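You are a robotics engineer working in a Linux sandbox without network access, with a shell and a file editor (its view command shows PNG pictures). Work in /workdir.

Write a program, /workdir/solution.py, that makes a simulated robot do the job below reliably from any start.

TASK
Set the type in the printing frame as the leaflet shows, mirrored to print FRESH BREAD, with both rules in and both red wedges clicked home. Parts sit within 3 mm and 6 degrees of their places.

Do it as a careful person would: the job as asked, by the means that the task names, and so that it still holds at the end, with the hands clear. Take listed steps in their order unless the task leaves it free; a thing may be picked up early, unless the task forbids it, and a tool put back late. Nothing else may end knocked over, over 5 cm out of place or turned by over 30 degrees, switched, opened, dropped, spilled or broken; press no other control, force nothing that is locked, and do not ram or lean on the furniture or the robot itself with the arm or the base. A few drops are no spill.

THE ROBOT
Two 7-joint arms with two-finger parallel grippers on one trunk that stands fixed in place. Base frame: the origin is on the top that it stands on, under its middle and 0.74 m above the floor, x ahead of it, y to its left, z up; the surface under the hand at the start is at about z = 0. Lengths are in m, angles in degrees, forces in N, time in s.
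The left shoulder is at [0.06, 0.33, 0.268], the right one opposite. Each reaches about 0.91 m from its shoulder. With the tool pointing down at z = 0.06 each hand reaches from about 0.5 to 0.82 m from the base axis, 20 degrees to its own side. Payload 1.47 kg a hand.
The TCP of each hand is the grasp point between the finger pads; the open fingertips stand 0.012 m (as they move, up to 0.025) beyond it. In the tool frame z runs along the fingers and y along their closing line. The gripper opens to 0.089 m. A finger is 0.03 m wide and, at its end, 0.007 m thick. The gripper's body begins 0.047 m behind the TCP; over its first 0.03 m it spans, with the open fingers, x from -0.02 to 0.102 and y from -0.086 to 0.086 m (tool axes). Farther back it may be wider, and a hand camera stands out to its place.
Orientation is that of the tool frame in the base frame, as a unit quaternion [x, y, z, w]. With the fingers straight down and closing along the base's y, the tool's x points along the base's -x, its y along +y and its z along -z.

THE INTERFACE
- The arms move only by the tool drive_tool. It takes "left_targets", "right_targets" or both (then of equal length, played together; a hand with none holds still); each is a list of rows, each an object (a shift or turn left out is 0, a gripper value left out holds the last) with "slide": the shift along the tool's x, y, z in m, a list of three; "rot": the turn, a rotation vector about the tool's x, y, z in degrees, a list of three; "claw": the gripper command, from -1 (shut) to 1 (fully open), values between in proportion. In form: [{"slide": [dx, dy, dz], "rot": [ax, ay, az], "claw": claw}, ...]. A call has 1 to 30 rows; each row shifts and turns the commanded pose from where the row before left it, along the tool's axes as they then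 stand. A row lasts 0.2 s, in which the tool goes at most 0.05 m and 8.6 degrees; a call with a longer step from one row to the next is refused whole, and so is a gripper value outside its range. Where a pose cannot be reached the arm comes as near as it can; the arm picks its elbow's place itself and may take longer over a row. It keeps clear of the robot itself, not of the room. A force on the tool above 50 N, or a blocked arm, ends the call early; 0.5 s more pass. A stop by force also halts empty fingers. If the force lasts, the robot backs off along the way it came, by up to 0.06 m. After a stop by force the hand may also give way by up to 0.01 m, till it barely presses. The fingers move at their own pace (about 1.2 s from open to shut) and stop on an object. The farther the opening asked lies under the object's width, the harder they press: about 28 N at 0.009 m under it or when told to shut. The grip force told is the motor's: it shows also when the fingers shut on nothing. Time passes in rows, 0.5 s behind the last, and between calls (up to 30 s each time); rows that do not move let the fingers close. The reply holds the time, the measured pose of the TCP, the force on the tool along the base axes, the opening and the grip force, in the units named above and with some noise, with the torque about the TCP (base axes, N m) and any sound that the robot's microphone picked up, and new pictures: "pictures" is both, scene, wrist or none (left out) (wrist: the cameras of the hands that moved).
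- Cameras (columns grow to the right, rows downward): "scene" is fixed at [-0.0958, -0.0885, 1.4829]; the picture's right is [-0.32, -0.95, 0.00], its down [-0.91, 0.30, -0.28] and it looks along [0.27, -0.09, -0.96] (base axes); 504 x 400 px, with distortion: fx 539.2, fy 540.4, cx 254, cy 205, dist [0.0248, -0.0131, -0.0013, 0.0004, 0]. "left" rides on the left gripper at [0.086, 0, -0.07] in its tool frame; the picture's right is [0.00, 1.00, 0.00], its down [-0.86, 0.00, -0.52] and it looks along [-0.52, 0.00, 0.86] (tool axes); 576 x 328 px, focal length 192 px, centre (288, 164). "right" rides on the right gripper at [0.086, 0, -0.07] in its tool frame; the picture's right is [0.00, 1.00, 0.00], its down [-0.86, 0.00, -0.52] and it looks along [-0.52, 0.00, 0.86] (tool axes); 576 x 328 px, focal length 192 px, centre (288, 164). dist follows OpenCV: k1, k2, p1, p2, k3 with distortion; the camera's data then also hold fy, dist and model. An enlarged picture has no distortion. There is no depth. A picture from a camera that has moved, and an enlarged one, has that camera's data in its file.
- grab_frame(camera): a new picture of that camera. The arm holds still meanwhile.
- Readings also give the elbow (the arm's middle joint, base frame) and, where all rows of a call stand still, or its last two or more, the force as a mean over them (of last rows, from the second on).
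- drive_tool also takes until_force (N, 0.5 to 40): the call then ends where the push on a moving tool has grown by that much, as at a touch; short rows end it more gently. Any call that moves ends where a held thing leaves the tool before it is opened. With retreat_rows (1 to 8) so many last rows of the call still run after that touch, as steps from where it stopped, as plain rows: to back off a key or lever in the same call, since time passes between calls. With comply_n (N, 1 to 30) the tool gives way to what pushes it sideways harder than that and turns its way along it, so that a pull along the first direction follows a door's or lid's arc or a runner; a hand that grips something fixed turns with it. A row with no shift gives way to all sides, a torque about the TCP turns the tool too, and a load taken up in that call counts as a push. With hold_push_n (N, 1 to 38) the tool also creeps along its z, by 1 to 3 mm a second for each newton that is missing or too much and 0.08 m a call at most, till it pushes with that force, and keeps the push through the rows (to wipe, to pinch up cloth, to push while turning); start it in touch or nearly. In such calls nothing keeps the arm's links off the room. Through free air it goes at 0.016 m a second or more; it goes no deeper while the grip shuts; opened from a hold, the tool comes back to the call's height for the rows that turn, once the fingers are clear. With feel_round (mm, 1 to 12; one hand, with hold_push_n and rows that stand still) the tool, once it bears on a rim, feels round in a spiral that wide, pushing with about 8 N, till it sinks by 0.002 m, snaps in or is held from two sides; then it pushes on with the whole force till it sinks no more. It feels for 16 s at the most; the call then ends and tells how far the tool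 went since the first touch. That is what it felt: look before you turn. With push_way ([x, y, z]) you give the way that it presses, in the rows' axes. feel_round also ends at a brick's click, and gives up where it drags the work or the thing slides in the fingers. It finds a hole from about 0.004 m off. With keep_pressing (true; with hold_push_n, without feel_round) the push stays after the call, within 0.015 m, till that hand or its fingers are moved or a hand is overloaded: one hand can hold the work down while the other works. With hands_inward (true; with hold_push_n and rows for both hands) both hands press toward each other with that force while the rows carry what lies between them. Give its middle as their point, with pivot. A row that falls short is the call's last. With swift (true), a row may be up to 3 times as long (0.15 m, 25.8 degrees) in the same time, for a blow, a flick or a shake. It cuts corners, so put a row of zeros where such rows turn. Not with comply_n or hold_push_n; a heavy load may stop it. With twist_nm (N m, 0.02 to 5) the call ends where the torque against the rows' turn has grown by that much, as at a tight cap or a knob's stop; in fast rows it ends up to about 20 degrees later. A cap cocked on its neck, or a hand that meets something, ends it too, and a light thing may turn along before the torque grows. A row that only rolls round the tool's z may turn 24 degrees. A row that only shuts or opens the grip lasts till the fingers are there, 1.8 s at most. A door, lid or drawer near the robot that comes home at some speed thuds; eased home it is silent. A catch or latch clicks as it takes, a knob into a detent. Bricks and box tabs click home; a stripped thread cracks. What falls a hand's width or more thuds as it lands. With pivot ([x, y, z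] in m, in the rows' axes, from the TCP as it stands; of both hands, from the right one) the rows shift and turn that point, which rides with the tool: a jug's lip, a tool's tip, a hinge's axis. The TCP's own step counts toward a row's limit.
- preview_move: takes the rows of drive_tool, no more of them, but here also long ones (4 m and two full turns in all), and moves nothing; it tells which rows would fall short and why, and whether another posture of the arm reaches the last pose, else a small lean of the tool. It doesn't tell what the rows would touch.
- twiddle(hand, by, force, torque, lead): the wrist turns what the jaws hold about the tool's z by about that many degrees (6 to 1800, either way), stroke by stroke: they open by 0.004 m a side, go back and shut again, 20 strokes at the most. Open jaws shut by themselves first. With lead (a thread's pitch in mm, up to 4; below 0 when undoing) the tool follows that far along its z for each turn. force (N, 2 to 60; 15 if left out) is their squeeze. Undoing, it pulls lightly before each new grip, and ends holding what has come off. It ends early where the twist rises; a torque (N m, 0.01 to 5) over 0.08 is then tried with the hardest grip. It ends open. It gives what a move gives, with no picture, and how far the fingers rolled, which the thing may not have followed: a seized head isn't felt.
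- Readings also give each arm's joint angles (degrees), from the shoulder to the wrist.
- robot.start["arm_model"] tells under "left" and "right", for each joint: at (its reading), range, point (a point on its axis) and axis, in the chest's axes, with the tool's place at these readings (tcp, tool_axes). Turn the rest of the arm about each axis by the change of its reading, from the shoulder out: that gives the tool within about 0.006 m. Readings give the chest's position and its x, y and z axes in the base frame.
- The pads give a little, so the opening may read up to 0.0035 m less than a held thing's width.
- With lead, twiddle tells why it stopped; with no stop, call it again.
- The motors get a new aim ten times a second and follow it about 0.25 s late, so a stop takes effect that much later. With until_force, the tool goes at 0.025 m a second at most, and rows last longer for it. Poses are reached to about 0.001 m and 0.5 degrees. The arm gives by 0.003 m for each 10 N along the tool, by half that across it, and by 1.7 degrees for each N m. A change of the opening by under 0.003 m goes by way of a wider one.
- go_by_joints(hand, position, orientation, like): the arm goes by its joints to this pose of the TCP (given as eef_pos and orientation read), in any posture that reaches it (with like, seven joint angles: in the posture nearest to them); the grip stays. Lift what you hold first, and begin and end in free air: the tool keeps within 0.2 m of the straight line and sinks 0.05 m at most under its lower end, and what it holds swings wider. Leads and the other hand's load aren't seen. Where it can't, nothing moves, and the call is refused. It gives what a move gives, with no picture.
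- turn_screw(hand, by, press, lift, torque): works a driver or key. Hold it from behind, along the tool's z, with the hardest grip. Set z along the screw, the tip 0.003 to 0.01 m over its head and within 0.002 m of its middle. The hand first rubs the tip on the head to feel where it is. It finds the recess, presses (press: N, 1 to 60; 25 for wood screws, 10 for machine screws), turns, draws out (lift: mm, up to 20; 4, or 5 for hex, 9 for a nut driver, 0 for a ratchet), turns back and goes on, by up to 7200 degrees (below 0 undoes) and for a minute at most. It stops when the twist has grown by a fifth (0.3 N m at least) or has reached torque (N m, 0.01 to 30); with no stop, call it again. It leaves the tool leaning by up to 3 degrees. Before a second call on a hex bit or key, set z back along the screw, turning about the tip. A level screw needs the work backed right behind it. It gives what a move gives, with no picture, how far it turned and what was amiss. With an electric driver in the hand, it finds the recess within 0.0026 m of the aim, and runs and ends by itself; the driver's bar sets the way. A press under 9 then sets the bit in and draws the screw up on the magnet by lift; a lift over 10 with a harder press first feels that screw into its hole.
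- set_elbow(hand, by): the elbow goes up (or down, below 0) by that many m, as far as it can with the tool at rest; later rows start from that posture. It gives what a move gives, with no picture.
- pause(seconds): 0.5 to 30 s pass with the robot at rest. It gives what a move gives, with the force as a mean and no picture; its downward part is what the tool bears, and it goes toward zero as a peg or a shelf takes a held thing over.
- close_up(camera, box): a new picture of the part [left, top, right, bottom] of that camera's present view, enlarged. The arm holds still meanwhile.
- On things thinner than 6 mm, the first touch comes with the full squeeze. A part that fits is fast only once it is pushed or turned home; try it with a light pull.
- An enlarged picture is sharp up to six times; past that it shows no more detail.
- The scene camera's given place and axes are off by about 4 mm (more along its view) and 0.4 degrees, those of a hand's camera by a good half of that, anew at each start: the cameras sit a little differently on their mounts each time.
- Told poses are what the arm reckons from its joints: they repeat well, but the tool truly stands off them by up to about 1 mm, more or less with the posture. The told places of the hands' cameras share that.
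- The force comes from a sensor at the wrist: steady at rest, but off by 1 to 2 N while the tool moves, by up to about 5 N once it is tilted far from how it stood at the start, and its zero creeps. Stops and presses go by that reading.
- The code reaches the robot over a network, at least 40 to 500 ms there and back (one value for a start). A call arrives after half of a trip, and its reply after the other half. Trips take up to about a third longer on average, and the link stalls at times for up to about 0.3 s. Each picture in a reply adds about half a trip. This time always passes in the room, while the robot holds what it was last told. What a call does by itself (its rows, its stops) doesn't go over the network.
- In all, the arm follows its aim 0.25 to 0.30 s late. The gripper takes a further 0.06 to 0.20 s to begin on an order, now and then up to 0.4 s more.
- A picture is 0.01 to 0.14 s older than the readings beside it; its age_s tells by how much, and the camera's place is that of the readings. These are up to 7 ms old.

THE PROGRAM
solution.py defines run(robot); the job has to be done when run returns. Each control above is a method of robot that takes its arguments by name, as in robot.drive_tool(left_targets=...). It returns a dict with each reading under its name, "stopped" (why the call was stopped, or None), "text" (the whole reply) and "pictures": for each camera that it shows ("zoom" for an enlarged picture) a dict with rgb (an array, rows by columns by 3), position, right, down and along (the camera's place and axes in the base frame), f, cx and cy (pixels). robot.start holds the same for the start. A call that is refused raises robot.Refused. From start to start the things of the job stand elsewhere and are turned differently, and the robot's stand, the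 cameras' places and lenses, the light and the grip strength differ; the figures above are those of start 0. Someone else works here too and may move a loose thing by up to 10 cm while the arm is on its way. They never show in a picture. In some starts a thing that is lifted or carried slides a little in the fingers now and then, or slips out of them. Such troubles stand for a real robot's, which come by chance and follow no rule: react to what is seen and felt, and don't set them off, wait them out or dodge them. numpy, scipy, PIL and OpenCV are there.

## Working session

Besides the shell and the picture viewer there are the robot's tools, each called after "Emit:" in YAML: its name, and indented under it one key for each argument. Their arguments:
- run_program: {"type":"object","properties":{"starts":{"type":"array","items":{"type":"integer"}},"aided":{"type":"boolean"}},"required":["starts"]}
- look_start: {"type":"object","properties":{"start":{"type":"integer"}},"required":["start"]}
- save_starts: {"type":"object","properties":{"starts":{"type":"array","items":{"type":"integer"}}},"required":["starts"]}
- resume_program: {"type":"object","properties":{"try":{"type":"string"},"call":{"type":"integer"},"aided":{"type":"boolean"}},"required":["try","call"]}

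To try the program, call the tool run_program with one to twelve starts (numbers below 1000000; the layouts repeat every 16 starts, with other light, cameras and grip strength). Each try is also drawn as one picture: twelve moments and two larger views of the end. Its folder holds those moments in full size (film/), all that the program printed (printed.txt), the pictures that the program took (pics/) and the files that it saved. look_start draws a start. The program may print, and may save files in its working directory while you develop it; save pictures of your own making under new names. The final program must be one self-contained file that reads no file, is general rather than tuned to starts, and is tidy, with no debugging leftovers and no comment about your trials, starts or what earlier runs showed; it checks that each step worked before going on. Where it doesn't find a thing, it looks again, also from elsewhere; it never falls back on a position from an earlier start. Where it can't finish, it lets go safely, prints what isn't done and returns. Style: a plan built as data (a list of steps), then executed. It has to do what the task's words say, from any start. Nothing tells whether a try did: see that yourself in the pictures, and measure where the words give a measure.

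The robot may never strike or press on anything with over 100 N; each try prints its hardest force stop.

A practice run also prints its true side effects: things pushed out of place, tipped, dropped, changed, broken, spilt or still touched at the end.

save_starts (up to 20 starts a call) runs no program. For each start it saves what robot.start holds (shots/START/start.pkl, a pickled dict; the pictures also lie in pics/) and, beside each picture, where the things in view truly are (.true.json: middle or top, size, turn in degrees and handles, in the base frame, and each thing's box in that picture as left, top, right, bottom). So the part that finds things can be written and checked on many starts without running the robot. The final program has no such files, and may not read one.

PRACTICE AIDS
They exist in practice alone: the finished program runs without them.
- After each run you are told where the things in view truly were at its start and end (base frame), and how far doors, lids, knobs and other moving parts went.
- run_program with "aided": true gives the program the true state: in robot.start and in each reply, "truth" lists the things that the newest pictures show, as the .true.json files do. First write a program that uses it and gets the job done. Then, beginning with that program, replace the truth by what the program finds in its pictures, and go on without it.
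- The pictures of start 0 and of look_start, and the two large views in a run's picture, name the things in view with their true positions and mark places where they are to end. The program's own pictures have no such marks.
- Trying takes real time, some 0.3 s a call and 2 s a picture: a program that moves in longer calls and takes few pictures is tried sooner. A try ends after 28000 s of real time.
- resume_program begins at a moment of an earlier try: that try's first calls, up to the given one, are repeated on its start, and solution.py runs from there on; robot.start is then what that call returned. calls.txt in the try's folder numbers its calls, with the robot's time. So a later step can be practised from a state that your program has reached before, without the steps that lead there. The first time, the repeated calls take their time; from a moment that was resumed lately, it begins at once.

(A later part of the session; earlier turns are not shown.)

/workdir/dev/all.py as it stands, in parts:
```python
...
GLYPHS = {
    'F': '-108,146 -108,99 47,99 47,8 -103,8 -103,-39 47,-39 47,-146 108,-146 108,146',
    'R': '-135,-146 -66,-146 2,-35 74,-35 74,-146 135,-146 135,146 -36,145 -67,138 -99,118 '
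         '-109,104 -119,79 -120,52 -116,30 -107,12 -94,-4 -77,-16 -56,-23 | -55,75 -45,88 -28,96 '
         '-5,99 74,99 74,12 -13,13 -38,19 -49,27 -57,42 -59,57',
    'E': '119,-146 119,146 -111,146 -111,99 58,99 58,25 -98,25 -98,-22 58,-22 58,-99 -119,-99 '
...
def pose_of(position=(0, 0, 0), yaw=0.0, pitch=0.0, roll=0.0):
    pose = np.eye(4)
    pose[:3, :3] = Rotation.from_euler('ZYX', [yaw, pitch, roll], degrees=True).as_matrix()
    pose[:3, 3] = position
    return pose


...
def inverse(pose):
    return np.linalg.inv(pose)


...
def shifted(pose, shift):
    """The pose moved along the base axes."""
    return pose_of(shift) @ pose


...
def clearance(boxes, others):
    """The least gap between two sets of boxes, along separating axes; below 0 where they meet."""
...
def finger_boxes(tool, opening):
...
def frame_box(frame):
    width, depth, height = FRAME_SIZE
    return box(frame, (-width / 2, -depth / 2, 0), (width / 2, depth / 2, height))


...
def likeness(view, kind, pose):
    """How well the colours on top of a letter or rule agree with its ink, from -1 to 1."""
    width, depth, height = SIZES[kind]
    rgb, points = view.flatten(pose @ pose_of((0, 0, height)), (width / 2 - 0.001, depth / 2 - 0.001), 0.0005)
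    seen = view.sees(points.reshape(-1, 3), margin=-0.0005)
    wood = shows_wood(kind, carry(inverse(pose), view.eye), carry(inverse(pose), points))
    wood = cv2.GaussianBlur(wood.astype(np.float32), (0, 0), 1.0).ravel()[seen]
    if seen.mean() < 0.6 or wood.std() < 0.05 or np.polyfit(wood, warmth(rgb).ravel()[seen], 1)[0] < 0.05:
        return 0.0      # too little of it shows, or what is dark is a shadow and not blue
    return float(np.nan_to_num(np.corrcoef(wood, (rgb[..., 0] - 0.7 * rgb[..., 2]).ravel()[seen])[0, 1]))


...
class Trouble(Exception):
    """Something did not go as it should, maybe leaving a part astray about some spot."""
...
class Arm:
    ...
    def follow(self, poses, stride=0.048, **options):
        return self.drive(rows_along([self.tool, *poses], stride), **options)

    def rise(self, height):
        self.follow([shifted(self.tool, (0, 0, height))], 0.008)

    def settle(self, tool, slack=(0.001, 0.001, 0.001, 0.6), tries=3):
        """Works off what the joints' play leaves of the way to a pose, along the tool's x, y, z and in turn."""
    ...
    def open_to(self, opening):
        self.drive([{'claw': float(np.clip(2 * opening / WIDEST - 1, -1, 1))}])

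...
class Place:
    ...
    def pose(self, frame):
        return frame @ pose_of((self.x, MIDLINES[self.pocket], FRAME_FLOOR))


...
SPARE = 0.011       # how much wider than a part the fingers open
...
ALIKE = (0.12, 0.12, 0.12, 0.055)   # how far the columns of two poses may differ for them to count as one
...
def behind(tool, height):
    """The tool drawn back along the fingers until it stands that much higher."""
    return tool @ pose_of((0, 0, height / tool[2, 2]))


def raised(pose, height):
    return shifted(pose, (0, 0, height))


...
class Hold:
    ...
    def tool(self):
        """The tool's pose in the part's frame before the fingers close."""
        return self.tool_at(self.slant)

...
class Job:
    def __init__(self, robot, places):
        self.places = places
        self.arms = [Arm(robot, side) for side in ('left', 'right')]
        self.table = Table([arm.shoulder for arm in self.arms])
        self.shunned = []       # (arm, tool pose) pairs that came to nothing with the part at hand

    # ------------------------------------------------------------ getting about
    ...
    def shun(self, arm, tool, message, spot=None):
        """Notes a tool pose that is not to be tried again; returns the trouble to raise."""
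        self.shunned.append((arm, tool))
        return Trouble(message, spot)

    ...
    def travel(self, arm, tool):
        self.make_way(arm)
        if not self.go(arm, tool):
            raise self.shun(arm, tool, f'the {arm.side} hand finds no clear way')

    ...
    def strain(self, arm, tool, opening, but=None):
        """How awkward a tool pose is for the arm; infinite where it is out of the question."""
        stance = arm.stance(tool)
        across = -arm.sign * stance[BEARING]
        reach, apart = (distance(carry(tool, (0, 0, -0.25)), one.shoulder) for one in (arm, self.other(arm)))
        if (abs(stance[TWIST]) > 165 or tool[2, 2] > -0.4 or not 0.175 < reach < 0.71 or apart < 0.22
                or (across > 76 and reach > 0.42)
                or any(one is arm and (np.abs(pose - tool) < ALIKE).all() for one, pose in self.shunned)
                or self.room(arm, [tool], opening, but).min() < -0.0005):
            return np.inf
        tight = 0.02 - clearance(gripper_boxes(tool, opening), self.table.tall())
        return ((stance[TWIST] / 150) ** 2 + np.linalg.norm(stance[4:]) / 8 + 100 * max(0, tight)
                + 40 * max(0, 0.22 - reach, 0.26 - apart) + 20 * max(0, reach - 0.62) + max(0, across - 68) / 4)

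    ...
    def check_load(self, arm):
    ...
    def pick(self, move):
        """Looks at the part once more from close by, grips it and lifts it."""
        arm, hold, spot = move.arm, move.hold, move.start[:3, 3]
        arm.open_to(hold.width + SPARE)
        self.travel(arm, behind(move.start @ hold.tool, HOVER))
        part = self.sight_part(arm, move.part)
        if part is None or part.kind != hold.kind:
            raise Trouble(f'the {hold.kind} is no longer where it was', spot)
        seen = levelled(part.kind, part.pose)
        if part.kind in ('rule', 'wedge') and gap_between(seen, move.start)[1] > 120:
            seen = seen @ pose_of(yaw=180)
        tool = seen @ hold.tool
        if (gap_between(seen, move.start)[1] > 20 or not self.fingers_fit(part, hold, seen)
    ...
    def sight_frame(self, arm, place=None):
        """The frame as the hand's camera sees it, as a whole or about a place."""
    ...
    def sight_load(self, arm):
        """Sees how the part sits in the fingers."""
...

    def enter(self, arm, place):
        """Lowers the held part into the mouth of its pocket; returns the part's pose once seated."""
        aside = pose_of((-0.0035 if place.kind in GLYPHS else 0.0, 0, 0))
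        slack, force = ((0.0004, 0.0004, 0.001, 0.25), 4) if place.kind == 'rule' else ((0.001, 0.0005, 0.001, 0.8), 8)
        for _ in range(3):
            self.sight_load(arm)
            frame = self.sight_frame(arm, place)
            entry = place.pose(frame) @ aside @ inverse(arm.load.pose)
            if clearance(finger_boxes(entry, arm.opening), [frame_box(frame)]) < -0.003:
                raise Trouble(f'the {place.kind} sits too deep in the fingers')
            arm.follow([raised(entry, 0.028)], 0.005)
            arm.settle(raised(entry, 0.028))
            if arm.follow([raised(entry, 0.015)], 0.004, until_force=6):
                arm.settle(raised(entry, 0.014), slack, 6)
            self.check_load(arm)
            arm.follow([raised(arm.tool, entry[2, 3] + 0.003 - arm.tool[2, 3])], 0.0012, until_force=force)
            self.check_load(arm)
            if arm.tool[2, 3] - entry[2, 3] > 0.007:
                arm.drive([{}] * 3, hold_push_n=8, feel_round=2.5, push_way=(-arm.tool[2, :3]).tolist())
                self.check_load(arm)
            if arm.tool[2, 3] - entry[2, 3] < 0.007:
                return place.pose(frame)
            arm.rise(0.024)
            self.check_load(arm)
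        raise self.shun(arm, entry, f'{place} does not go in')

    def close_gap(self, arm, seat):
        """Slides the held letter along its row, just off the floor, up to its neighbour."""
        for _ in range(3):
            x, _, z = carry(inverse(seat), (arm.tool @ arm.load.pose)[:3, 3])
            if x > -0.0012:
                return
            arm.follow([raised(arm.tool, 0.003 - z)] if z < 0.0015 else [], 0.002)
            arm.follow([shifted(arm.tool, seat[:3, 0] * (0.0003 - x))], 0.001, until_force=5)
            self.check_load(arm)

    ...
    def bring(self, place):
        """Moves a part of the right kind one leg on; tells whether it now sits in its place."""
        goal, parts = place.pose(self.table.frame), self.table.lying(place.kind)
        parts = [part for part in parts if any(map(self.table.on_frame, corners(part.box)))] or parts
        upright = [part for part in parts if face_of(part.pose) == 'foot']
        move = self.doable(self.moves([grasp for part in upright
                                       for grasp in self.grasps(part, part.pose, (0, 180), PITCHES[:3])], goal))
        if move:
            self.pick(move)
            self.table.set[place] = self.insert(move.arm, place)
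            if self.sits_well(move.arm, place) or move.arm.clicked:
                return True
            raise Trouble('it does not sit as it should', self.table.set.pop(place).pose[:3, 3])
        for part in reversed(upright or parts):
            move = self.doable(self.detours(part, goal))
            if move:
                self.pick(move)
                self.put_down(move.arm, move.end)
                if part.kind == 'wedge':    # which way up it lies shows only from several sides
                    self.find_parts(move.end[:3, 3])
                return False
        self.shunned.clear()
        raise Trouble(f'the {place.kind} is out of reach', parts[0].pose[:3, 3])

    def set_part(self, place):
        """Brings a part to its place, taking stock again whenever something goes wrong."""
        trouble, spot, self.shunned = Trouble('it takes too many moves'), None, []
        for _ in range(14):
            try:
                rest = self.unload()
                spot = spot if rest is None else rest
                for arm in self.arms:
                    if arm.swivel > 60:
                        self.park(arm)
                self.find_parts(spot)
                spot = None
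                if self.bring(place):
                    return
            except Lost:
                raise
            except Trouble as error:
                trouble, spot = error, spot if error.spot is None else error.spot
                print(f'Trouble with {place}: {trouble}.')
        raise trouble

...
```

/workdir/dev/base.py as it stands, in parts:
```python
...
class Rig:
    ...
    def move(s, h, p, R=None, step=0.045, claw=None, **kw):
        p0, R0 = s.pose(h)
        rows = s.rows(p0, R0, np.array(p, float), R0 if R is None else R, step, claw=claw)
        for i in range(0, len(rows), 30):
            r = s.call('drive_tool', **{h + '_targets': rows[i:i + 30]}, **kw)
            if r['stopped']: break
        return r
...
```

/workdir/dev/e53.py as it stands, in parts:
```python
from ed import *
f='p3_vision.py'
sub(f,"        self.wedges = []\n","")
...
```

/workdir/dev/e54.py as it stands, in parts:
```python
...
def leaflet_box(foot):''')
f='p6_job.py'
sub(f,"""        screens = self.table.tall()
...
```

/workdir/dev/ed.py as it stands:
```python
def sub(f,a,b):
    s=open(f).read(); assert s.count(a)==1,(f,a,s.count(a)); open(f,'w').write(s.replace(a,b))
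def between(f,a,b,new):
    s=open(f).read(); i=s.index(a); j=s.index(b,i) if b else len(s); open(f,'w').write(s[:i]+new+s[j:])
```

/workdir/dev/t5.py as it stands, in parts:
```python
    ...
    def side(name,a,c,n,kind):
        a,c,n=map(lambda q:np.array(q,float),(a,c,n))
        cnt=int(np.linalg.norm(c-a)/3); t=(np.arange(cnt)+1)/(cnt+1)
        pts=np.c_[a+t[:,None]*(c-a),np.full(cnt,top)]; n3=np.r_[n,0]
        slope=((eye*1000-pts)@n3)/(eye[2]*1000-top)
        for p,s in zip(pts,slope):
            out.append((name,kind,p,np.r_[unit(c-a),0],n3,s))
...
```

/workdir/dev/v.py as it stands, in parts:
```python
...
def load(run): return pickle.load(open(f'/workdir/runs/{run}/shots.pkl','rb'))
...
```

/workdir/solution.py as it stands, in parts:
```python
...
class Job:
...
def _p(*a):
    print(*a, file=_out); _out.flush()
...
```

```bash
cd /workdir/dev; mkdir -p old6; cp p*.py tail.py old6/; cat > e60.py <<'E'
from ed import *
sub('p3_vision.py', """    return float(np.nan_to_num(np.corrcoef(wood, (rgb[..., 0] - 0.7 * rgb[..., 2]).ravel()[seen])[0, 1]))
""", """    red, _, blue = rgb.reshape(-1, 3)[seen].T
    return float(np.nan_to_num(np.corrcoef([wood, red - 0.7 * blue, red - blue])[0, 1:]).max())     # sheen spoils one
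""")
sub('p6_job.py', """        self.shunned = []       # (arm, tool pose) pairs that came to nothing with the part at hand
""", """        self.tried = []         # the (arm, tool pose) pairs tried with the part at hand; twice is enough
""")
sub('p6_job.py', """        self.shunned.append((arm, tool))
""", """        self.tried += [(arm, tool)] * 2
""")
sub('p6_job.py', """or any(one is arm and (np.abs(pose - tool) < ALIKE).all() for one, pose in self.shunned)""",
 """or sum(one is arm and (np.abs(pose - tool) < ALIKE).all() for one, pose in self.tried) > 1""")
sub('p6_job.py', """        arm.open_to(hold.width + SPARE)
        self.travel(arm, behind(""", """        self.tried.append((arm, move.start @ hold.tool))
        arm.open_to(hold.width + SPARE)
        self.travel(arm, behind(""")
sub('p6_job.py', "self.shunned.clear()", "self.tried.clear()")
sub('p6_job.py', "trouble, spot, self.shunned =", "trouble, spot, self.tried =")
between('p6_job.py', "    def enter(self, arm, place):", "    def close_gap(", '''    def probe(self, arm, entry, across, slack, force):
        """Lowers the held part gently; where it bears on the rim, tries a hair to either side. Tells if it went in."""
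        drift = 0.0
        for shift in (0.0, 0.0007, -0.0007, 0.0015, -0.0015):
            if shift:
                above = raised(entry, arm.tool[2, 3] + 0.003 - entry[2, 3])
                arm.settle(shifted(above, -np.copysign(1, drift) * shift * across), slack, 6)
            touched = not arm.follow([raised(arm.tool, entry[2, 3] + 0.003 - arm.tool[2, 3])], 0.0012,
                                     until_force=force)
            self.check_load(arm)
            if arm.tool[2, 3] - entry[2, 3] < 0.007:
                return True
            if not touched:
                raise self.shun(arm, entry, f'the {arm.side} hand falls short of the frame')
            drift = drift or (arm.tool[:3, 3] - entry[:3, 3]) @ across
        return False

    def enter(self, arm, place):
        """Lowers the held part into the mouth of its pocket; returns the part's pose once seated."""
        aside = pose_of((-0.0035 if place.kind in GLYPHS else 0.0, 0, 0))
        slack, force = ((0.0004, 0.0004, 0.001, 0.25), 4) if place.kind == 'rule' else ((0.001, 0.0005, 0.001, 0.8), 8)
        for _ in range(3):
            self.sight_load(arm)
            frame = self.sight_frame(arm, place)
            entry = place.pose(frame) @ aside @ inverse(arm.load.pose)
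            if clearance(finger_boxes(entry, arm.opening), [frame_box(frame)]) < -0.003:
                raise Trouble(f'the {place.kind} sits too deep in the fingers')
            arm.follow([raised(entry, 0.028)], 0.005)
            arm.settle(raised(entry, 0.028))
            if arm.follow([raised(entry, 0.015)], 0.004, until_force=6):
                arm.settle(raised(entry, 0.014), slack, 6)
            self.check_load(arm)
            if self.probe(arm, entry, frame[:3, 1], slack, force):
                return place.pose(frame)
            arm.rise(0.024)
            self.check_load(arm)
        raise self.shun(arm, entry, f'{place} does not go in')

''')
E
cat ed.py; python3 e60.py; grep -n "shunned" p*.py tail.py drop.py res.py top.py; sh build.sh; awk 'length>120' all.py; cat build.sh mk.sh; sed -n 1,60p p2_geom.py | head -70; grep -n "POCKETS\|SIZES =" -A6 p0_head.py | head -50
```

```text
def sub(f,a,b):
    s=open(f).read(); assert s.count(a)==1,(f,a,s.count(a)); open(f,'w').write(s.replace(a,b))
def between(f,a,b,new):
    s=open(f).read(); i=s.index(a); j=s.index(b,i) if b else len(s); open(f,'w').write(s[:i]+new+s[j:])
cd /workdir/dev; cat p[0-9]_*.py > all.py; cat all.py tail.py > ../solution.py; python3 -c "import all"
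# usage: sh mk.sh "python assignments"
cd /workdir/dev; sh build.sh; { echo; echo "$1"; cat top.py; } >> ../solution.py

# ---------------------------------------------------------------- geometry


def wrap(angle):
    return (angle + 180) % 360 - 180


def unit(v):
    v = np.asarray(v, float)
    return v / np.maximum(np.linalg.norm(v, axis=-1, keepdims=True), 1e-12)


def pose_of(position=(0, 0, 0), yaw=0.0, pitch=0.0, roll=0.0):
    pose = np.eye(4)
    pose[:3, :3] = Rotation.from_euler('ZYX', [yaw, pitch, roll], degrees=True).as_matrix()
    pose[:3, 3] = position
    return pose


def nudge(step):
    """The pose for three shifts and a rotation vector in radians."""
    pose = np.eye(4)
    pose[:3, :3] = Rotation.from_rotvec(step[3:6]).as_matrix()
    pose[:3, 3] = step[:3]
    return pose


def offset_of(pose):
    """The inverse of nudge."""
    return np.r_[pose[:3, 3], Rotation.from_matrix(pose[:3, :3]).as_rotvec()]


def inverse(pose):
    return np.linalg.inv(pose)


def carry(pose, points):
    return np.asarray(points, float) @ pose[:3, :3].T + pose[:3, 3]


def shifted(pose, shift):
    """The pose moved along the base axes."""
    return pose_of(shift) @ pose


def rocked(pitch, height):
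    """A turn about the y axis at some height."""
    return pose_of((0, 0, height), pitch=pitch) @ pose_of((0, 0, -height))


def yaw_of(pose):
    return np.degrees(np.arctan2(-pose[0, 1], pose[1, 1]))


def tilt_of(pose):
    return np.degrees(np.arccos(np.clip(pose[2, 2], -1, 1)))


def distance(a, b):
22:SIZES = {letter: (width, 0.036, 0.019) for letter, width in LETTER_WIDTHS.items()}
23-SIZES.update(rule=(0.1602, 0.012, 0.019), wedge=(0.0199, 0.0357, 0.0207))
24-RELIEF = 0.0034
25-STRIPE = (0.1557, 0.004)            # the ink of a rule
26-WEDGE_FOOT = (0.014, 0.0087)        # width of the wedge's foot and height of its taper
27-BEVEL = 0.0004
28-
--
33:POCKETS = {                         # their rims as they show
34-    'far rule': (-0.0753, 0.0874, 0.063, 0.0769),
35-    'far row': (-0.0870, 0.0835, 0.0081, 0.0466),
36-    'near row': (-0.0915, 0.0880, -0.0466, -0.0081),
37-    'near rule': (-0.0753, 0.0874, -0.0769, -0.063),
38-}
39-MIDLINES = {'far rule': 0.0699, 'far row': 0.0267, 'near row': -0.0273, 'near rule': -0.0702}
```

```bash
cd /workdir/dev; cat > off.py <<'E'

_rng = np.random.default_rng(1)
_probe = Job.probe
def _probe2(self, arm, entry, across, slack, force):
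    e = _rng.choice([-1, 1]) * _rng.uniform(0.001, 0.0016)
    entry = shifted(entry, across * e)
    arm.settle(raised(entry, 0.014), slack, 6)
    t = arm.reply['clock']
    r = _probe(self, arm, entry, across, slack, force)
    _p('    PROBE', arm.load.kind, '%.1f' % (e * 1000), r, '%.0fs' % (arm.reply['clock'] - t))
    return r
Job.probe = _probe2
E
sh build.sh; cat off.py >> ../solution.py
```

```text
(no output)
```

Emit:
run_program:
  starts: [233,228,225]

```text
start 233: the program ran to its end; ended at 750 s after 649 calls; force stops 0; side effects: none; picture: runs/033_start233/film.png
truly, at the start (base frame, m): letter f block middle [0.293, -0.389, 0.016], turned -111.0 degrees; letter r block middle [0.474, -0.338, 0.012], turned 100.0 degrees; letter e block middle [0.154, -0.218, 0.012], turned 157.0 degrees; letter s block middle [0.402, 0.303, 0.016], turned -144.0 degrees; letter h block middle [0.375, -0.398, 0.016], turned -115.0 degrees; letter b block middle [0.376, -0.286, 0.016], turned -5.0 degrees; letter r block middle [0.229, -0.387, 0.016], turned -6.0 degrees; letter e block middle [0.329, 0.44, 0.012], turned -180.0 degrees; letter d block middle [0.241, 0.465, 0.012], turned -54.0 degrees; line rule middle [0.327, 0.09, 0.012], turned -19.0 degrees; line rule middle [0.431, -0.14, 0.012], turned 71.0 degrees; locking wedge middle [0.331, -0.545, 0.011], turned 175.0 degrees; locking wedge middle [0.451, -0.006, 0.011], turned 23.0 degrees; printed proof pad middle [0.59, -0.47, 0.003], turned -95.0 degrees; type tray middle [0.305, -0.375, 0.006], turned -90.0 degrees; leaflet middle [0.589, -0.089, 0.133], turned -90.0 degrees
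truly, at the end (base frame, m): letter f block middle [0.286, -0.119, 0.02], turned -90.0 degrees; letter r block middle [0.233, -0.09, 0.02], turned -90.0 degrees; letter e block middle [0.233, -0.06, 0.02], turned -90.0 degrees; letter s block middle [0.288, -0.03, 0.02], turned -90.0 degrees; letter h block middle [0.286, 0.001, 0.02], turned -90.0 degrees; letter b block middle [0.234, -0.121, 0.02], turned -90.0 degrees; letter r block middle [0.288, -0.089, 0.02], turned -90.0 degrees; letter e block middle [0.287, -0.059, 0.02], turned -90.0 degrees; letter a block middle [0.233, -0.029, 0.02], turned -90.0 degrees; letter d block middle [0.232, 0.004, 0.02], turned -90.0 degrees; line rule middle [0.19, -0.055, 0.02], turned 90.0 degrees; line rule middle [0.33, -0.056, 0.02], turned 90.0 degrees; locking wedge middle [0.287, 0.026, 0.019], turned -90.0 degrees; locking wedge middle [0.233, 0.03, 0.019], turned 90.0 degrees; type tray middle [0.305, -0.375, 0.006], turned -90.0 degrees; letter o block middle [0.227, 0.347, 0.016], turned -90.0 degrees
Trouble with the E in the near row: the fingers missed the E.
Trouble with the E in the near row: the right hand falls short of the E.
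FRESH BREAD is set and locked.

start 228: the program ran to its end; ended at 1068 s after 798 calls; force stops 0; side effects: none; picture: runs/033_start228/film.png
truly, at the start (base frame, m): letter f block middle [0.307, -0.39, 0.016], turned 120.0 degrees; letter r block middle [0.381, -0.402, 0.016], turned 153.0 degrees; letter e block middle [0.125, -0.193, 0.012], turned -3.0 degrees; letter s block middle [0.154, 0.071, 0.012], turned 35.0 degrees; letter h block middle [0.351, -0.162, 0.012], turned -19.0 degrees; letter b block middle [0.331, -0.505, 0.012], turned 150.0 degrees; letter r block middle [0.422, -0.32, 0.016], turned 114.0 degrees; letter e block middle [0.305, 0.351, 0.016], turned 107.0 degrees; letter a block middle [0.371, 0.343, 0.016], turned -173.0 degrees; letter d block middle [0.482, 0.075, 0.012], turned -161.0 degrees; line rule middle [0.46, -0.066, 0.012], turned -73.0 degrees; line rule middle [0.11, -0.088, 0.012], turned -21.0 degrees; locking wedge middle [0.519, -0.262, 0.011], turned -168.0 degrees; locking wedge middle [0.134, 0.131, 0.011], turned -171.0 degrees; leaflet middle [0.64, -0.007, 0.133], turned -87.0 degrees; type tray middle [0.355, -0.325, 0.006], turned -90.0 degrees
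truly, at the end (base frame, m): letter f block middle [0.337, -0.069, 0.02], turned -90.0 degrees; letter r block middle [0.282, -0.04, 0.02], turned -90.0 degrees; letter e block middle [0.283, -0.009, 0.02], turned -90.0 degrees; letter s block middle [0.337, 0.02, 0.02], turned -90.0 degrees; letter h block middle [0.336, 0.05, 0.02], turned -90.0 degrees; letter b block middle [0.283, -0.071, 0.02], turned -90.0 degrees; letter r block middle [0.337, -0.04, 0.02], turned -90.0 degrees; letter e block middle [0.337, -0.009, 0.02], turned -90.0 degrees; letter a block middle [0.283, 0.022, 0.02], turned -90.0 degrees; letter d block middle [0.282, 0.054, 0.02], turned -90.0 degrees; line rule middle [0.38, -0.005, 0.02], turned -90.0 degrees; line rule middle [0.24, -0.006, 0.02], turned 90.0 degrees; locking wedge middle [0.283, 0.08, 0.019], turned 90.0 degrees; locking wedge middle [0.337, 0.076, 0.019], turned -90.0 degrees; type tray middle [0.264, 0.328, 0.006], turned -85.0 degrees; type tray middle [0.355, -0.325, 0.006], turned -90.0 degrees
Trouble with the F in the far row: the F is no longer where it was.
Trouble with the F in the far row: the F does not sit in the fingers as it should.
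Trouble with the F in the far row: the F slipped out of the fingers.
Trouble with the E in the near row: the right hand falls short of the E.
FRESH BREAD is set and locked.

start 225: the program ran to its end; ended at 1227 s after 769 calls; force stops 0; side effects: none; picture: runs/033_start225/film.png
truly, at the start (base frame, m): letter f block middle [0.282, -0.174, 0.016], turned 6.0 degrees; letter r block middle [0.388, -0.096, 0.016], turned -56.0 degrees; letter e block middle [0.091, -0.215, 0.012], turned -79.0 degrees; letter h block middle [0.063, -0.082, 0.012], turned 158.0 degrees; letter b block middle [0.324, -0.381, 0.012], turned -49.0 degrees; letter r block middle [0.339, -0.266, 0.016], turned -22.0 degrees; letter a block middle [0.386, 0.421, 0.016], turned 59.0 degrees; letter d block middle [0.401, 0.562, 0.016], turned -56.0 degrees; line rule middle [0.395, 0.144, 0.012], turned -104.0 degrees; line rule middle [0.38, 0.01, 0.012], turned 3.0 degrees; locking wedge middle [0.515, -0.059, 0.011], turned 72.0 degrees; locking wedge middle [0.398, 0.514, 0.015], turned -88.0 degrees; letter k block middle [0.32, 0.42, 0.016], turned -84.0 degrees; type tray middle [0.315, 0.492, 0.006], turned -86.0 degrees; leaflet middle [0.593, 0.223, 0.133], turned -86.0 degrees; letter p block middle [0.305, -0.103, 0.016], turned -173.0 degrees
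truly, at the end (base frame, m): letter f block middle [0.286, 0.081, 0.02], turned -90.0 degrees; letter r block middle [0.287, 0.11, 0.02], turned -90.0 degrees; letter e block middle [0.232, 0.14, 0.02], turned -90.0 degrees; letter s block middle [0.287, 0.17, 0.02], turned -90.0 degrees; letter h block middle [0.286, 0.2, 0.02], turned -90.0 degrees; letter b block middle [0.234, 0.079, 0.02], turned -90.0 degrees; letter r block middle [0.232, 0.11, 0.02], turned -90.0 degrees; letter e block middle [0.287, 0.141, 0.02], turned -90.0 degrees; letter a block middle [0.234, 0.171, 0.02], turned -90.0 degrees; letter d block middle [0.232, 0.204, 0.02], turned -90.0 degrees; line rule middle [0.33, 0.144, 0.02], turned -90.0 degrees; line rule middle [0.189, 0.144, 0.02], turned -90.0 degrees; locking wedge middle [0.233, 0.23, 0.019], turned 90.0 degrees; locking wedge middle [0.287, 0.226, 0.019], turned 90.0 degrees; type tray middle [0.315, 0.492, 0.006], turned -86.0 degrees; letter k block middle [0.32, 0.42, 0.016], turned -84.0 degrees
Trouble with the R in the near row: the fingers missed the R.
Trouble with the R in the near row: the left hand was stopped on its way.
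Trouble with the wedge in the near row: the left hand falls short of the frame.
Trouble with the rule in the far slot: it does not sit as it should.
FRESH BREAD is set and locked.
```

```bash
cd /workdir/runs; grep -h PROBE 033_*/log.txt | awk '{printf "%s %s %s %s; ", $2,$3,$4,$5}'; echo; for s in 228 225; do echo == $s; cut -c1-220 033_start$s/log.txt | grep -v "identify.*None\|head pan\|stops so far" | grep -B14 -A3 "^## Trouble"; done | head -170
```

```text
F -1.6 True 3s; R 1.1 True 3s; E 1.2 True 19s; S 1.3 True 20s; H -1.2 True 3s; B 1.3 True 3s; R -1.5 True 3s; E -1.3 True 3s; A 1.5 True 3s; D -1.2 True 3s; wedge -1.1 True 3s; wedge 1.2 True 3s; rule -1.5 True 20s; rule -1.3 True 3s; rule -1.6 True 3s; F -1.6 True 3s; R 1.1 True 3s; E 1.2 True 11s; S 1.3 True 17s; H -1.2 True 3s; B 1.3 True 10s; R -1.5 True 3s; E -1.3 True 3s; A 1.5 True 18s; D -1.2 True 3s; wedge -1.1 True 3s; wedge -1.2 True 3s; rule 1.2 True 11s; rule -1.5 True 3s; F -1.6 True 2s; R 1.1 True 9s; E 1.2 True 8s; S 1.3 True 2s; H -1.2 True 2s; B 1.3 True 3s; R -1.5 True 2s; E -1.3 True 2s; A 1.5 True 9s; D -1.2 True 2s; wedge -1.1 True 2s; wedge -1.2 True 2s; rule 1.2 True 20s; rule -1.5 True 3s; 
== 228
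  < identify (right, type, [0.16 0.07 0.  ]) -> Part(S <0.1543 0.0708 -0.0024 y34.9 t0.5>)
  < identify (right, type, [0.27 0.24 0.  ]) -> Part(K <0.2711 0.2581 0.0011 y-81.4 t1.8>)
  < identify (right, type, [ 0.42 -0.32  0.  ]) -> Part(R <0.4248 -0.3228 0.0024 y114.3 t0.3>)
  < identify (right, type, [0.48 0.08 0.  ]) -> Part(D <0.4844 0.0754 -0.0009 y-161.0 t0.2>)
  < identify (right, type, [ 0.31 -0.39  0.  ]) -> Part(F <0.3063 -0.3911 0.0011 y119.4 t2.3>)
  < identify (right, type, [ 0.38 -0.4   0.  ]) -> Part(R <0.3796 -0.4033 0.0001 y152.5 t5.2>)
  < identify (right, type, [ 0.33 -0.5   0.  ]) -> Part(B <0.3306 -0.5076 -0.0015 y149.5 t1.9>)
  < identify (right, type, [ 0.35 -0.25  0.  ]) -> Part(P <0.3556 -0.2537 0.0023 y-173.3 t0.2>)
  < identify (left, type, [0.18 0.4  0.  ]) -> Part(O <0.1778 0.3957 0.0011 y95.8 t0.4>)
  < identify (left, type, [0.3  0.35 0.  ]) -> Part(E <0.3030 0.3534 -0.0001 y105.9 t7.2>)
  < identify (left, type, [0.37 0.34 0.  ]) -> Part(A <0.3699 0.3426 0.0003 y-172.9 t1.7>)
> set_part (the F in the far row) t=152 cpu=15 sw [33, 10]
> find_parts (None) t=152 cpu=15 sw [33, 10]
> pick (Move(0.2 right Hold(kind='F', face='foot', turn=0, pitch=0, slant=0, depth=0.007, slide=0.0) <0.3063 -0.3911 0.0011 y119.4 t0.0> <0.3384 -0.0688 0.0080 y-89.9 t0.0>)) t=156 cpu=15 sw [18, 10]
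## Trouble with the F in the far row: the F is no longer where it was.
> find_parts ([ 0.31 -0.39  0.  ]) t=162 cpu=15 sw [18, 41]
  < identify (right, type, [ 0.35 -0.25  0.  ]) -> Part(P <0.3545 -0.2525 0.0031 y-172.4 t4.0>)
  < identify (right, type, [ 0.3  -0.33  0.  ]) -> Part(F <0.3041 -0.3317 0.0032 y119.5 t0.3>)
  < identify (right, type, [ 0.35 -0.25  0.  ]) -> Part(P <0.3543 -0.2522 0.0028 y-172.6 t4.4>)
> pick (Move(0.3 right Hold(kind='F', face='foot', turn=0, pitch=0, slant=0, depth=0.007, slide=0.0) <0.3041 -0.3317 0.0032 y119.5 t0.0> <0.3384 -0.0688 0.0080 y-89.9 t0.0>)) t=167 cpu=16 sw [18, 25]
  < identify (right, type, [ 0.3  -0.33  0.  ]) -> Part(F <0.3048 -0.3320 0.0041 y119.6 t0.6>)
    drive 7 {'until_force': 6} <0.3065 -0.3347 0.0409 y119.6 t180.0> F [0.0, 0.6, -0.1] w 0.0465  
> insert (right, the F in the far row) t=184 cpu=16 sw [18, 44]
    fit sight_load F pic 110 [-4.63 -1.52 -5.19] [ 0.58 13.18 -0.3 ] sup 0.16
## Trouble with the F in the far row: the F does not sit in the fingers as it should.
> put_down (right, <0.2600 -0.1500 0.0000 y90.0 t0.0>) t=190 cpu=17 sw [18, 53]
    drive 31 {} <0.3376 -0.0656 0.0765 y-89.8 t179.8> F [-0.1, 0.3, -0.1] w 0.0 row 1 (right hand): the held thing left the tool 
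## Trouble with the F in the far row: the F slipped out of the fingers.
> find_parts ([ 0.34 -0.07  0.08]) t=194 cpu=17 sw [18, 53]
> examine (type, [ 0.34 -0.08  0.01]) t=206 cpu=18 sw [66, 8]
    fallen F [113, 114, 115, 116] 0.983 foot <0.3378 -0.0741 0.0140 y-90.1 t30.4> | foot 0.983 t30, foot 0.857 t16, left side 0.781 t30, left side 0.680 t13, near end 0.602 t19, foot 0.487 t14, foot 0.479 t10
--
    drive 7 {'until_force': 4} <0.2833 -0.0386 0.0444 y-90.2 t179.6> F [0.6, 0.1, 1.2] w 0.036 row 5 (right hand): TOUCH 
  < insert  -> Part(R <0.2837 -0.0393 0.0089 y-89.8 t0.2>)
    fit sight_frame frame pic 150 [-0.07  0.07  0.2 ] [ 0.03 -0.04 -0.01] sup 0.98
    fit shows_seated R pic 151 [-0.16  0.21 -0.33] [ 0.08  0.55 -0.1 ] sup 1.00
  < sits_well (right, the R in the near row) -> True
> set_part (the E in the near row) t=552 cpu=33 sw [3, 68]
> find_parts (None) t=559 cpu=33 sw [3, 14]
> pick (Move(5.3 right Hold(kind='E', face='foot', turn=0, pitch=12, slant=0, depth=0.007, slide=0.0) <0.1250 -0.1954 -0.0027 y-3.1 t0.0> <0.2843 -0.0090 0.0080 y-89.9 t0.0>)) t=559 cpu=33 sw [3, 14]
  < identify (right, type, [ 0.13 -0.2  -0.  ]) -> Part(E <0.1260 -0.1931 0.0005 y-3.2 t0.2>)
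    drive 3 {} <0.1386 -0.1955 0.0792 y-3.2 t167.8> F [0.2, 0.3, 0.2] w 0.0469  ["right hand out of reach, approached as far as the arm can: row 1 (row 1: the arm would meet the robot's body; short by 0.007 m and 0.0 deg
    drive 5 {} <0.1386 -0.1955 0.0792 y-3.2 t167.7> F [0.2, 0.4, 0.3] w 0.0469  ["right hand out of reach, approached as far as the arm can: row 2 (row 2: the arm would meet the robot's body; short by 0.003 m and 0.0 deg
    drive 5 {} <0.1386 -0.1955 0.0792 y-3.2 t167.7> F [0.1, 0.4, 0.3] w 0.0469  ["right hand out of reach, approached as far as the arm can: row 1 (row 1: the arm would meet the robot's body; short by 0.003 m and 0.0 deg
    drive 5 {} <0.1386 -0.1955 0.0792 y-3.2 t167.7> F [0.2, 0.1, 0.3] w 0.0469  ["right hand out of reach, approached as far as the arm can: row 1 (row 1: the arm would meet the robot's body; short by 0.003 m and 0.0 deg
    drive 15 {'until_force': 6} <0.1386 -0.1955 0.0792 y-3.2 t167.7> F [0.1, 0.4, 0.3] w 0.0469  
## Trouble with the E in the near row: the right hand falls short of the E.
> find_parts (None) t=579 cpu=33 sw [3, 23]
    unreachable right [ 60.02   0.16   0.08 116.75] -> [ 63.27   0.15   0.04 -66.47   0.   -12.     0.  ]
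    unreachable right [ 60.02   0.16   0.08 116.75] -> [ 64.98   0.16   0.04  21.82  -0.   -12.    -0.  ]
== 225
> insert (right, the B in the near row) t=535 cpu=20 sw [6, 1]
    fit sight_load B pic 137 [ 0.15  0.   -0.37] [-0.14  0.49 -0.15] sup 0.96
    fit sight_frame frame pic 138 [-0.1   1.08  0.38] [-0.18 -0.02  0.01] sup 0.79
    settle [-0.28  0.41  0.05] [ 0.12 -0.3   0.19] 4.6s
    settle [-0.07  0.17  0.04] [ 0.28 -0.3   0.19] 2.3s
    PROBE B 1.3 True 3s
  < insert  -> Part(B <0.2339 0.0786 0.0086 y-90.3 t0.2>)
    fit sight_frame frame pic 139 [-0.07  0.84  0.28] [-0.22 -0.01 -0.02] sup 0.82
    fit shows_seated B pic 140 [-0.56 -0.56  0.29] [-0.14  0.75 -0.03] sup 1.00
  < sits_well (right, the B in the near row) -> True
> set_part (the R in the near row) t=564 cpu=20 sw [6, 40]
> find_parts (None) t=564 cpu=20 sw [6, 40]
> pick (Move(0.9 left Hold(kind='R', face='foot', turn=180, pitch=0, slant=0, depth=0.007, slide=0.0) <0.3381 -0.2656 0.0034 y-22.2 t0.0> <0.2321 0.1100 0.0080 y-90.4 t0.0>)) t=571 cpu=21 sw [6, 11]
  < identify (left, type, [ 0.34 -0.27  0.  ]) -> Part(R <0.3384 -0.2668 0.0046 y-21.9 t0.3>)
## Trouble with the R in the near row: the fingers missed the R.
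> find_parts ([ 0.34 -0.27  0.  ]) t=597 cpu=21 sw [4, 11]
## Trouble with the R in the near row: the left hand was stopped on its way.
> find_parts ([ 0.34 -0.27  0.  ]) t=604 cpu=21 sw [0, 11]
    straighten left [6.3, -52.6, -40.7, 134.9, -39.4, 77.3, 34.5] -> [-79.5, -37.9, 18.9, 137.5, 15.2, 64.5, -12.7] 2.8s None
  < identify (right, type, [ 0.38 -0.22  0.  ]) -> Part(R <0.3854 -0.2201 0.0038 y-8.3 t0.6>)
--
    drive 2 {} <0.2330 0.2351 0.0695 y90.2 t179.7> F [0.4, 0.2, 0.3] w 0.0361  ["left hand out of reach, approached as far as the arm can: row 1 (row 1: the arm would meet the robot's body; short by 0.003 m and 0.0 degre
    drive 2 {} <0.2330 0.2351 0.0695 y90.2 t179.7> F [0.5, 0.2, 0.3] w 0.0361  ["left hand out of reach, approached as far as the arm can: row 1 (row 1: the arm would meet the robot's body; short by 0.003 m and 0.0 degre
    drive 2 {} <0.2330 0.2351 0.0695 y90.2 t179.7> F [0.5, 0.2, 0.2] w 0.0361  ["left hand out of reach, approached as far as the arm can: row 1 (row 1: the arm would meet the robot's body; short by 0.003 m and 0.0 degre
    drive 2 {} <0.2330 0.2351 0.0695 y90.2 t179.7> F [0.5, 0.0, 0.3] w 0.0361  ["left hand out of reach, approached as far as the arm can: row 1 (row 1: the arm would meet the robot's body; short by 0.003 m and 0.0 degre
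    drive 2 {} <0.2330 0.2351 0.0695 y90.2 t179.7> F [0.5, 0.0, 0.3] w 0.0361  ["left hand out of reach, approached as far as the arm can: row 1 (row 1: the arm would meet the robot's body; short by 0.003 m and 0.0 degre
    drive 2 {} <0.2330 0.2351 0.0695 y90.2 t179.7> F [0.5, 0.1, 0.3] w 0.0361  ["left hand out of reach, approached as far as the arm can: row 1 (row 1: the arm would meet the robot's body; short by 0.003 m and 0.0 degre
    settle [ 0.08 -0.55 -8.54] [0.02 0.2  0.08] 7.0s
    drive 2 {} <0.2330 0.2351 0.0695 y90.2 t179.7> F [0.4, 0.0, 0.2] w 0.0361  ["left hand out of reach, approached as far as the arm can: row 1 (row 1: the arm would meet the robot's body; short by 0.003 m and 0.0 degre
    drive 2 {} <0.2330 0.2351 0.0695 y90.2 t179.7> F [0.4, 0.0, 0.2] w 0.0361  ["left hand out of reach, approached as far as the arm can: row 1 (row 1: the arm would meet the robot's body; short by 0.003 m and 0.0 degre
    drive 2 {} <0.2330 0.2351 0.0695 y90.2 t179.7> F [0.5, 0.1, 0.2] w 0.0361  ["left hand out of reach, approached as far as the arm can: row 1 (row 1: the arm would meet the robot's body; short by 0.003 m and 0.0 degre
    drive 2 {} <0.2330 0.2351 0.0695 y90.2 t179.7> F [0.6, 0.0, 0.3] w 0.0361  ["left hand out of reach, approached as far as the arm can: row 1 (row 1: the arm would meet the robot's body; short by 0.003 m and 0.0 degre
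    drive 2 {} <0.2330 0.2351 0.0695 y90.2 t179.7> F [0.5, 0.1, 0.2] w 0.0361  ["left hand out of reach, approached as far as the arm can: row 1 (row 1: the arm would meet the robot's body; short by 0.003 m and 0.0 degre
    drive 2 {} <0.2330 0.2351 0.0695 y90.2 t179.7> F [0.5, 0.0, 0.2] w 0.0361  ["left hand out of reach, approached as far as the arm can: row 1 (row 1: the arm would meet the robot's body; short by 0.003 m and 0.0 degre
    settle [ 0.08 -1.79 -8.53] [0.02 0.2  0.08] 7.1s
## Trouble with the wedge in the near row: the left hand falls short of the frame.
> put_down (left, <0.3200 0.3000 0.0000 y90.0 t0.0>) t=941 cpu=27 sw [23, 22]
> find_parts ([0.32 0.3  0.  ]) t=958 cpu=27 sw [54, 22]
  < identify (left, type, [0.32 0.42 0.  ]) -> Part(K <0.3193 0.4199 0.0034 y-84.0 t0.4>)
--
    straighten left [34.7, -76.6, -44.7, 131.7, -59.4, 102.2, 51.8] -> [-79.9, -37.6, 18.6, 137.5, 15.2, 64.7, -13.2] 3.4s None
> pick (Move(0.1 right Hold(kind='rule', face='foot', turn=0, pitch=0, slant=0, depth=0.007, slide=0.0) <0.3952 0.1430 0.0029 y-104.5 t0.0> <0.3295 0.1433 0.0080 y-90.4 t0.0>)) t=1038 cpu=33 sw [19, 22]
> insert (right, the rule in the far slot) t=1060 cpu=33 sw [19, 19]
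    fit sight_load rule pic 189 [ 0.16  0.87 -0.44] [ 0.01  0.68 -0.31] sup 0.82
    fit sight_frame frame pic 190 [-0.39  0.34  0.47] [-0.15  0.01 -0.06] sup 0.88
    settle [-0.24  0.26 -0.18] [-0.16 -0.15  0.2 ] 3.4s
    settle [-0.55 -0.29  0.43] [-0.16 -0.15 -0.29] 6.9s
    settle [ 1.03 -1.79 -0.61] [ 0.08 -0.07 -0.78] 7.1s
    settle [0.36 0.21 0.29] [0.08 0.1  0.03] 5.8s
    PROBE rule -1.5 True 20s
  < insert  -> Part(rule <0.3307 0.1441 0.0096 y-90.3 t0.5>)
    fit sight_frame frame pic 191 [ 0.76 -0.03  0.1 ] [-0.09  0.11 -0.21] sup 0.69
    fit shows_seated rule pic 192 [-0.93 -1.08  0.87] [ 0.01  0.5  -0.07] sup 1.00
  < sits_well (right, the rule in the far slot) -> False
## Trouble with the rule in the far slot: it does not sit as it should.
> find_parts ([0.33 0.15 0.01]) t=1104 cpu=34 sw [19, 22]
  < identify (right, type, [0.33 0.2  0.01]) -> Part(rule <0.3293 0.1454 0.0123 y89.6 t1.6>)
> pick (Move(0.1 right Hold(kind='rule', face='foot', turn=0, pitch=0, slant=0, depth=0.007, slide=0.0) <0.3293 0.1454 0.0123 y-90.4 t0.0> <0.3295 0.1433 0.0080 y-90.4 t0.0>)) t=1109 cpu=34 sw [19, 23]
```

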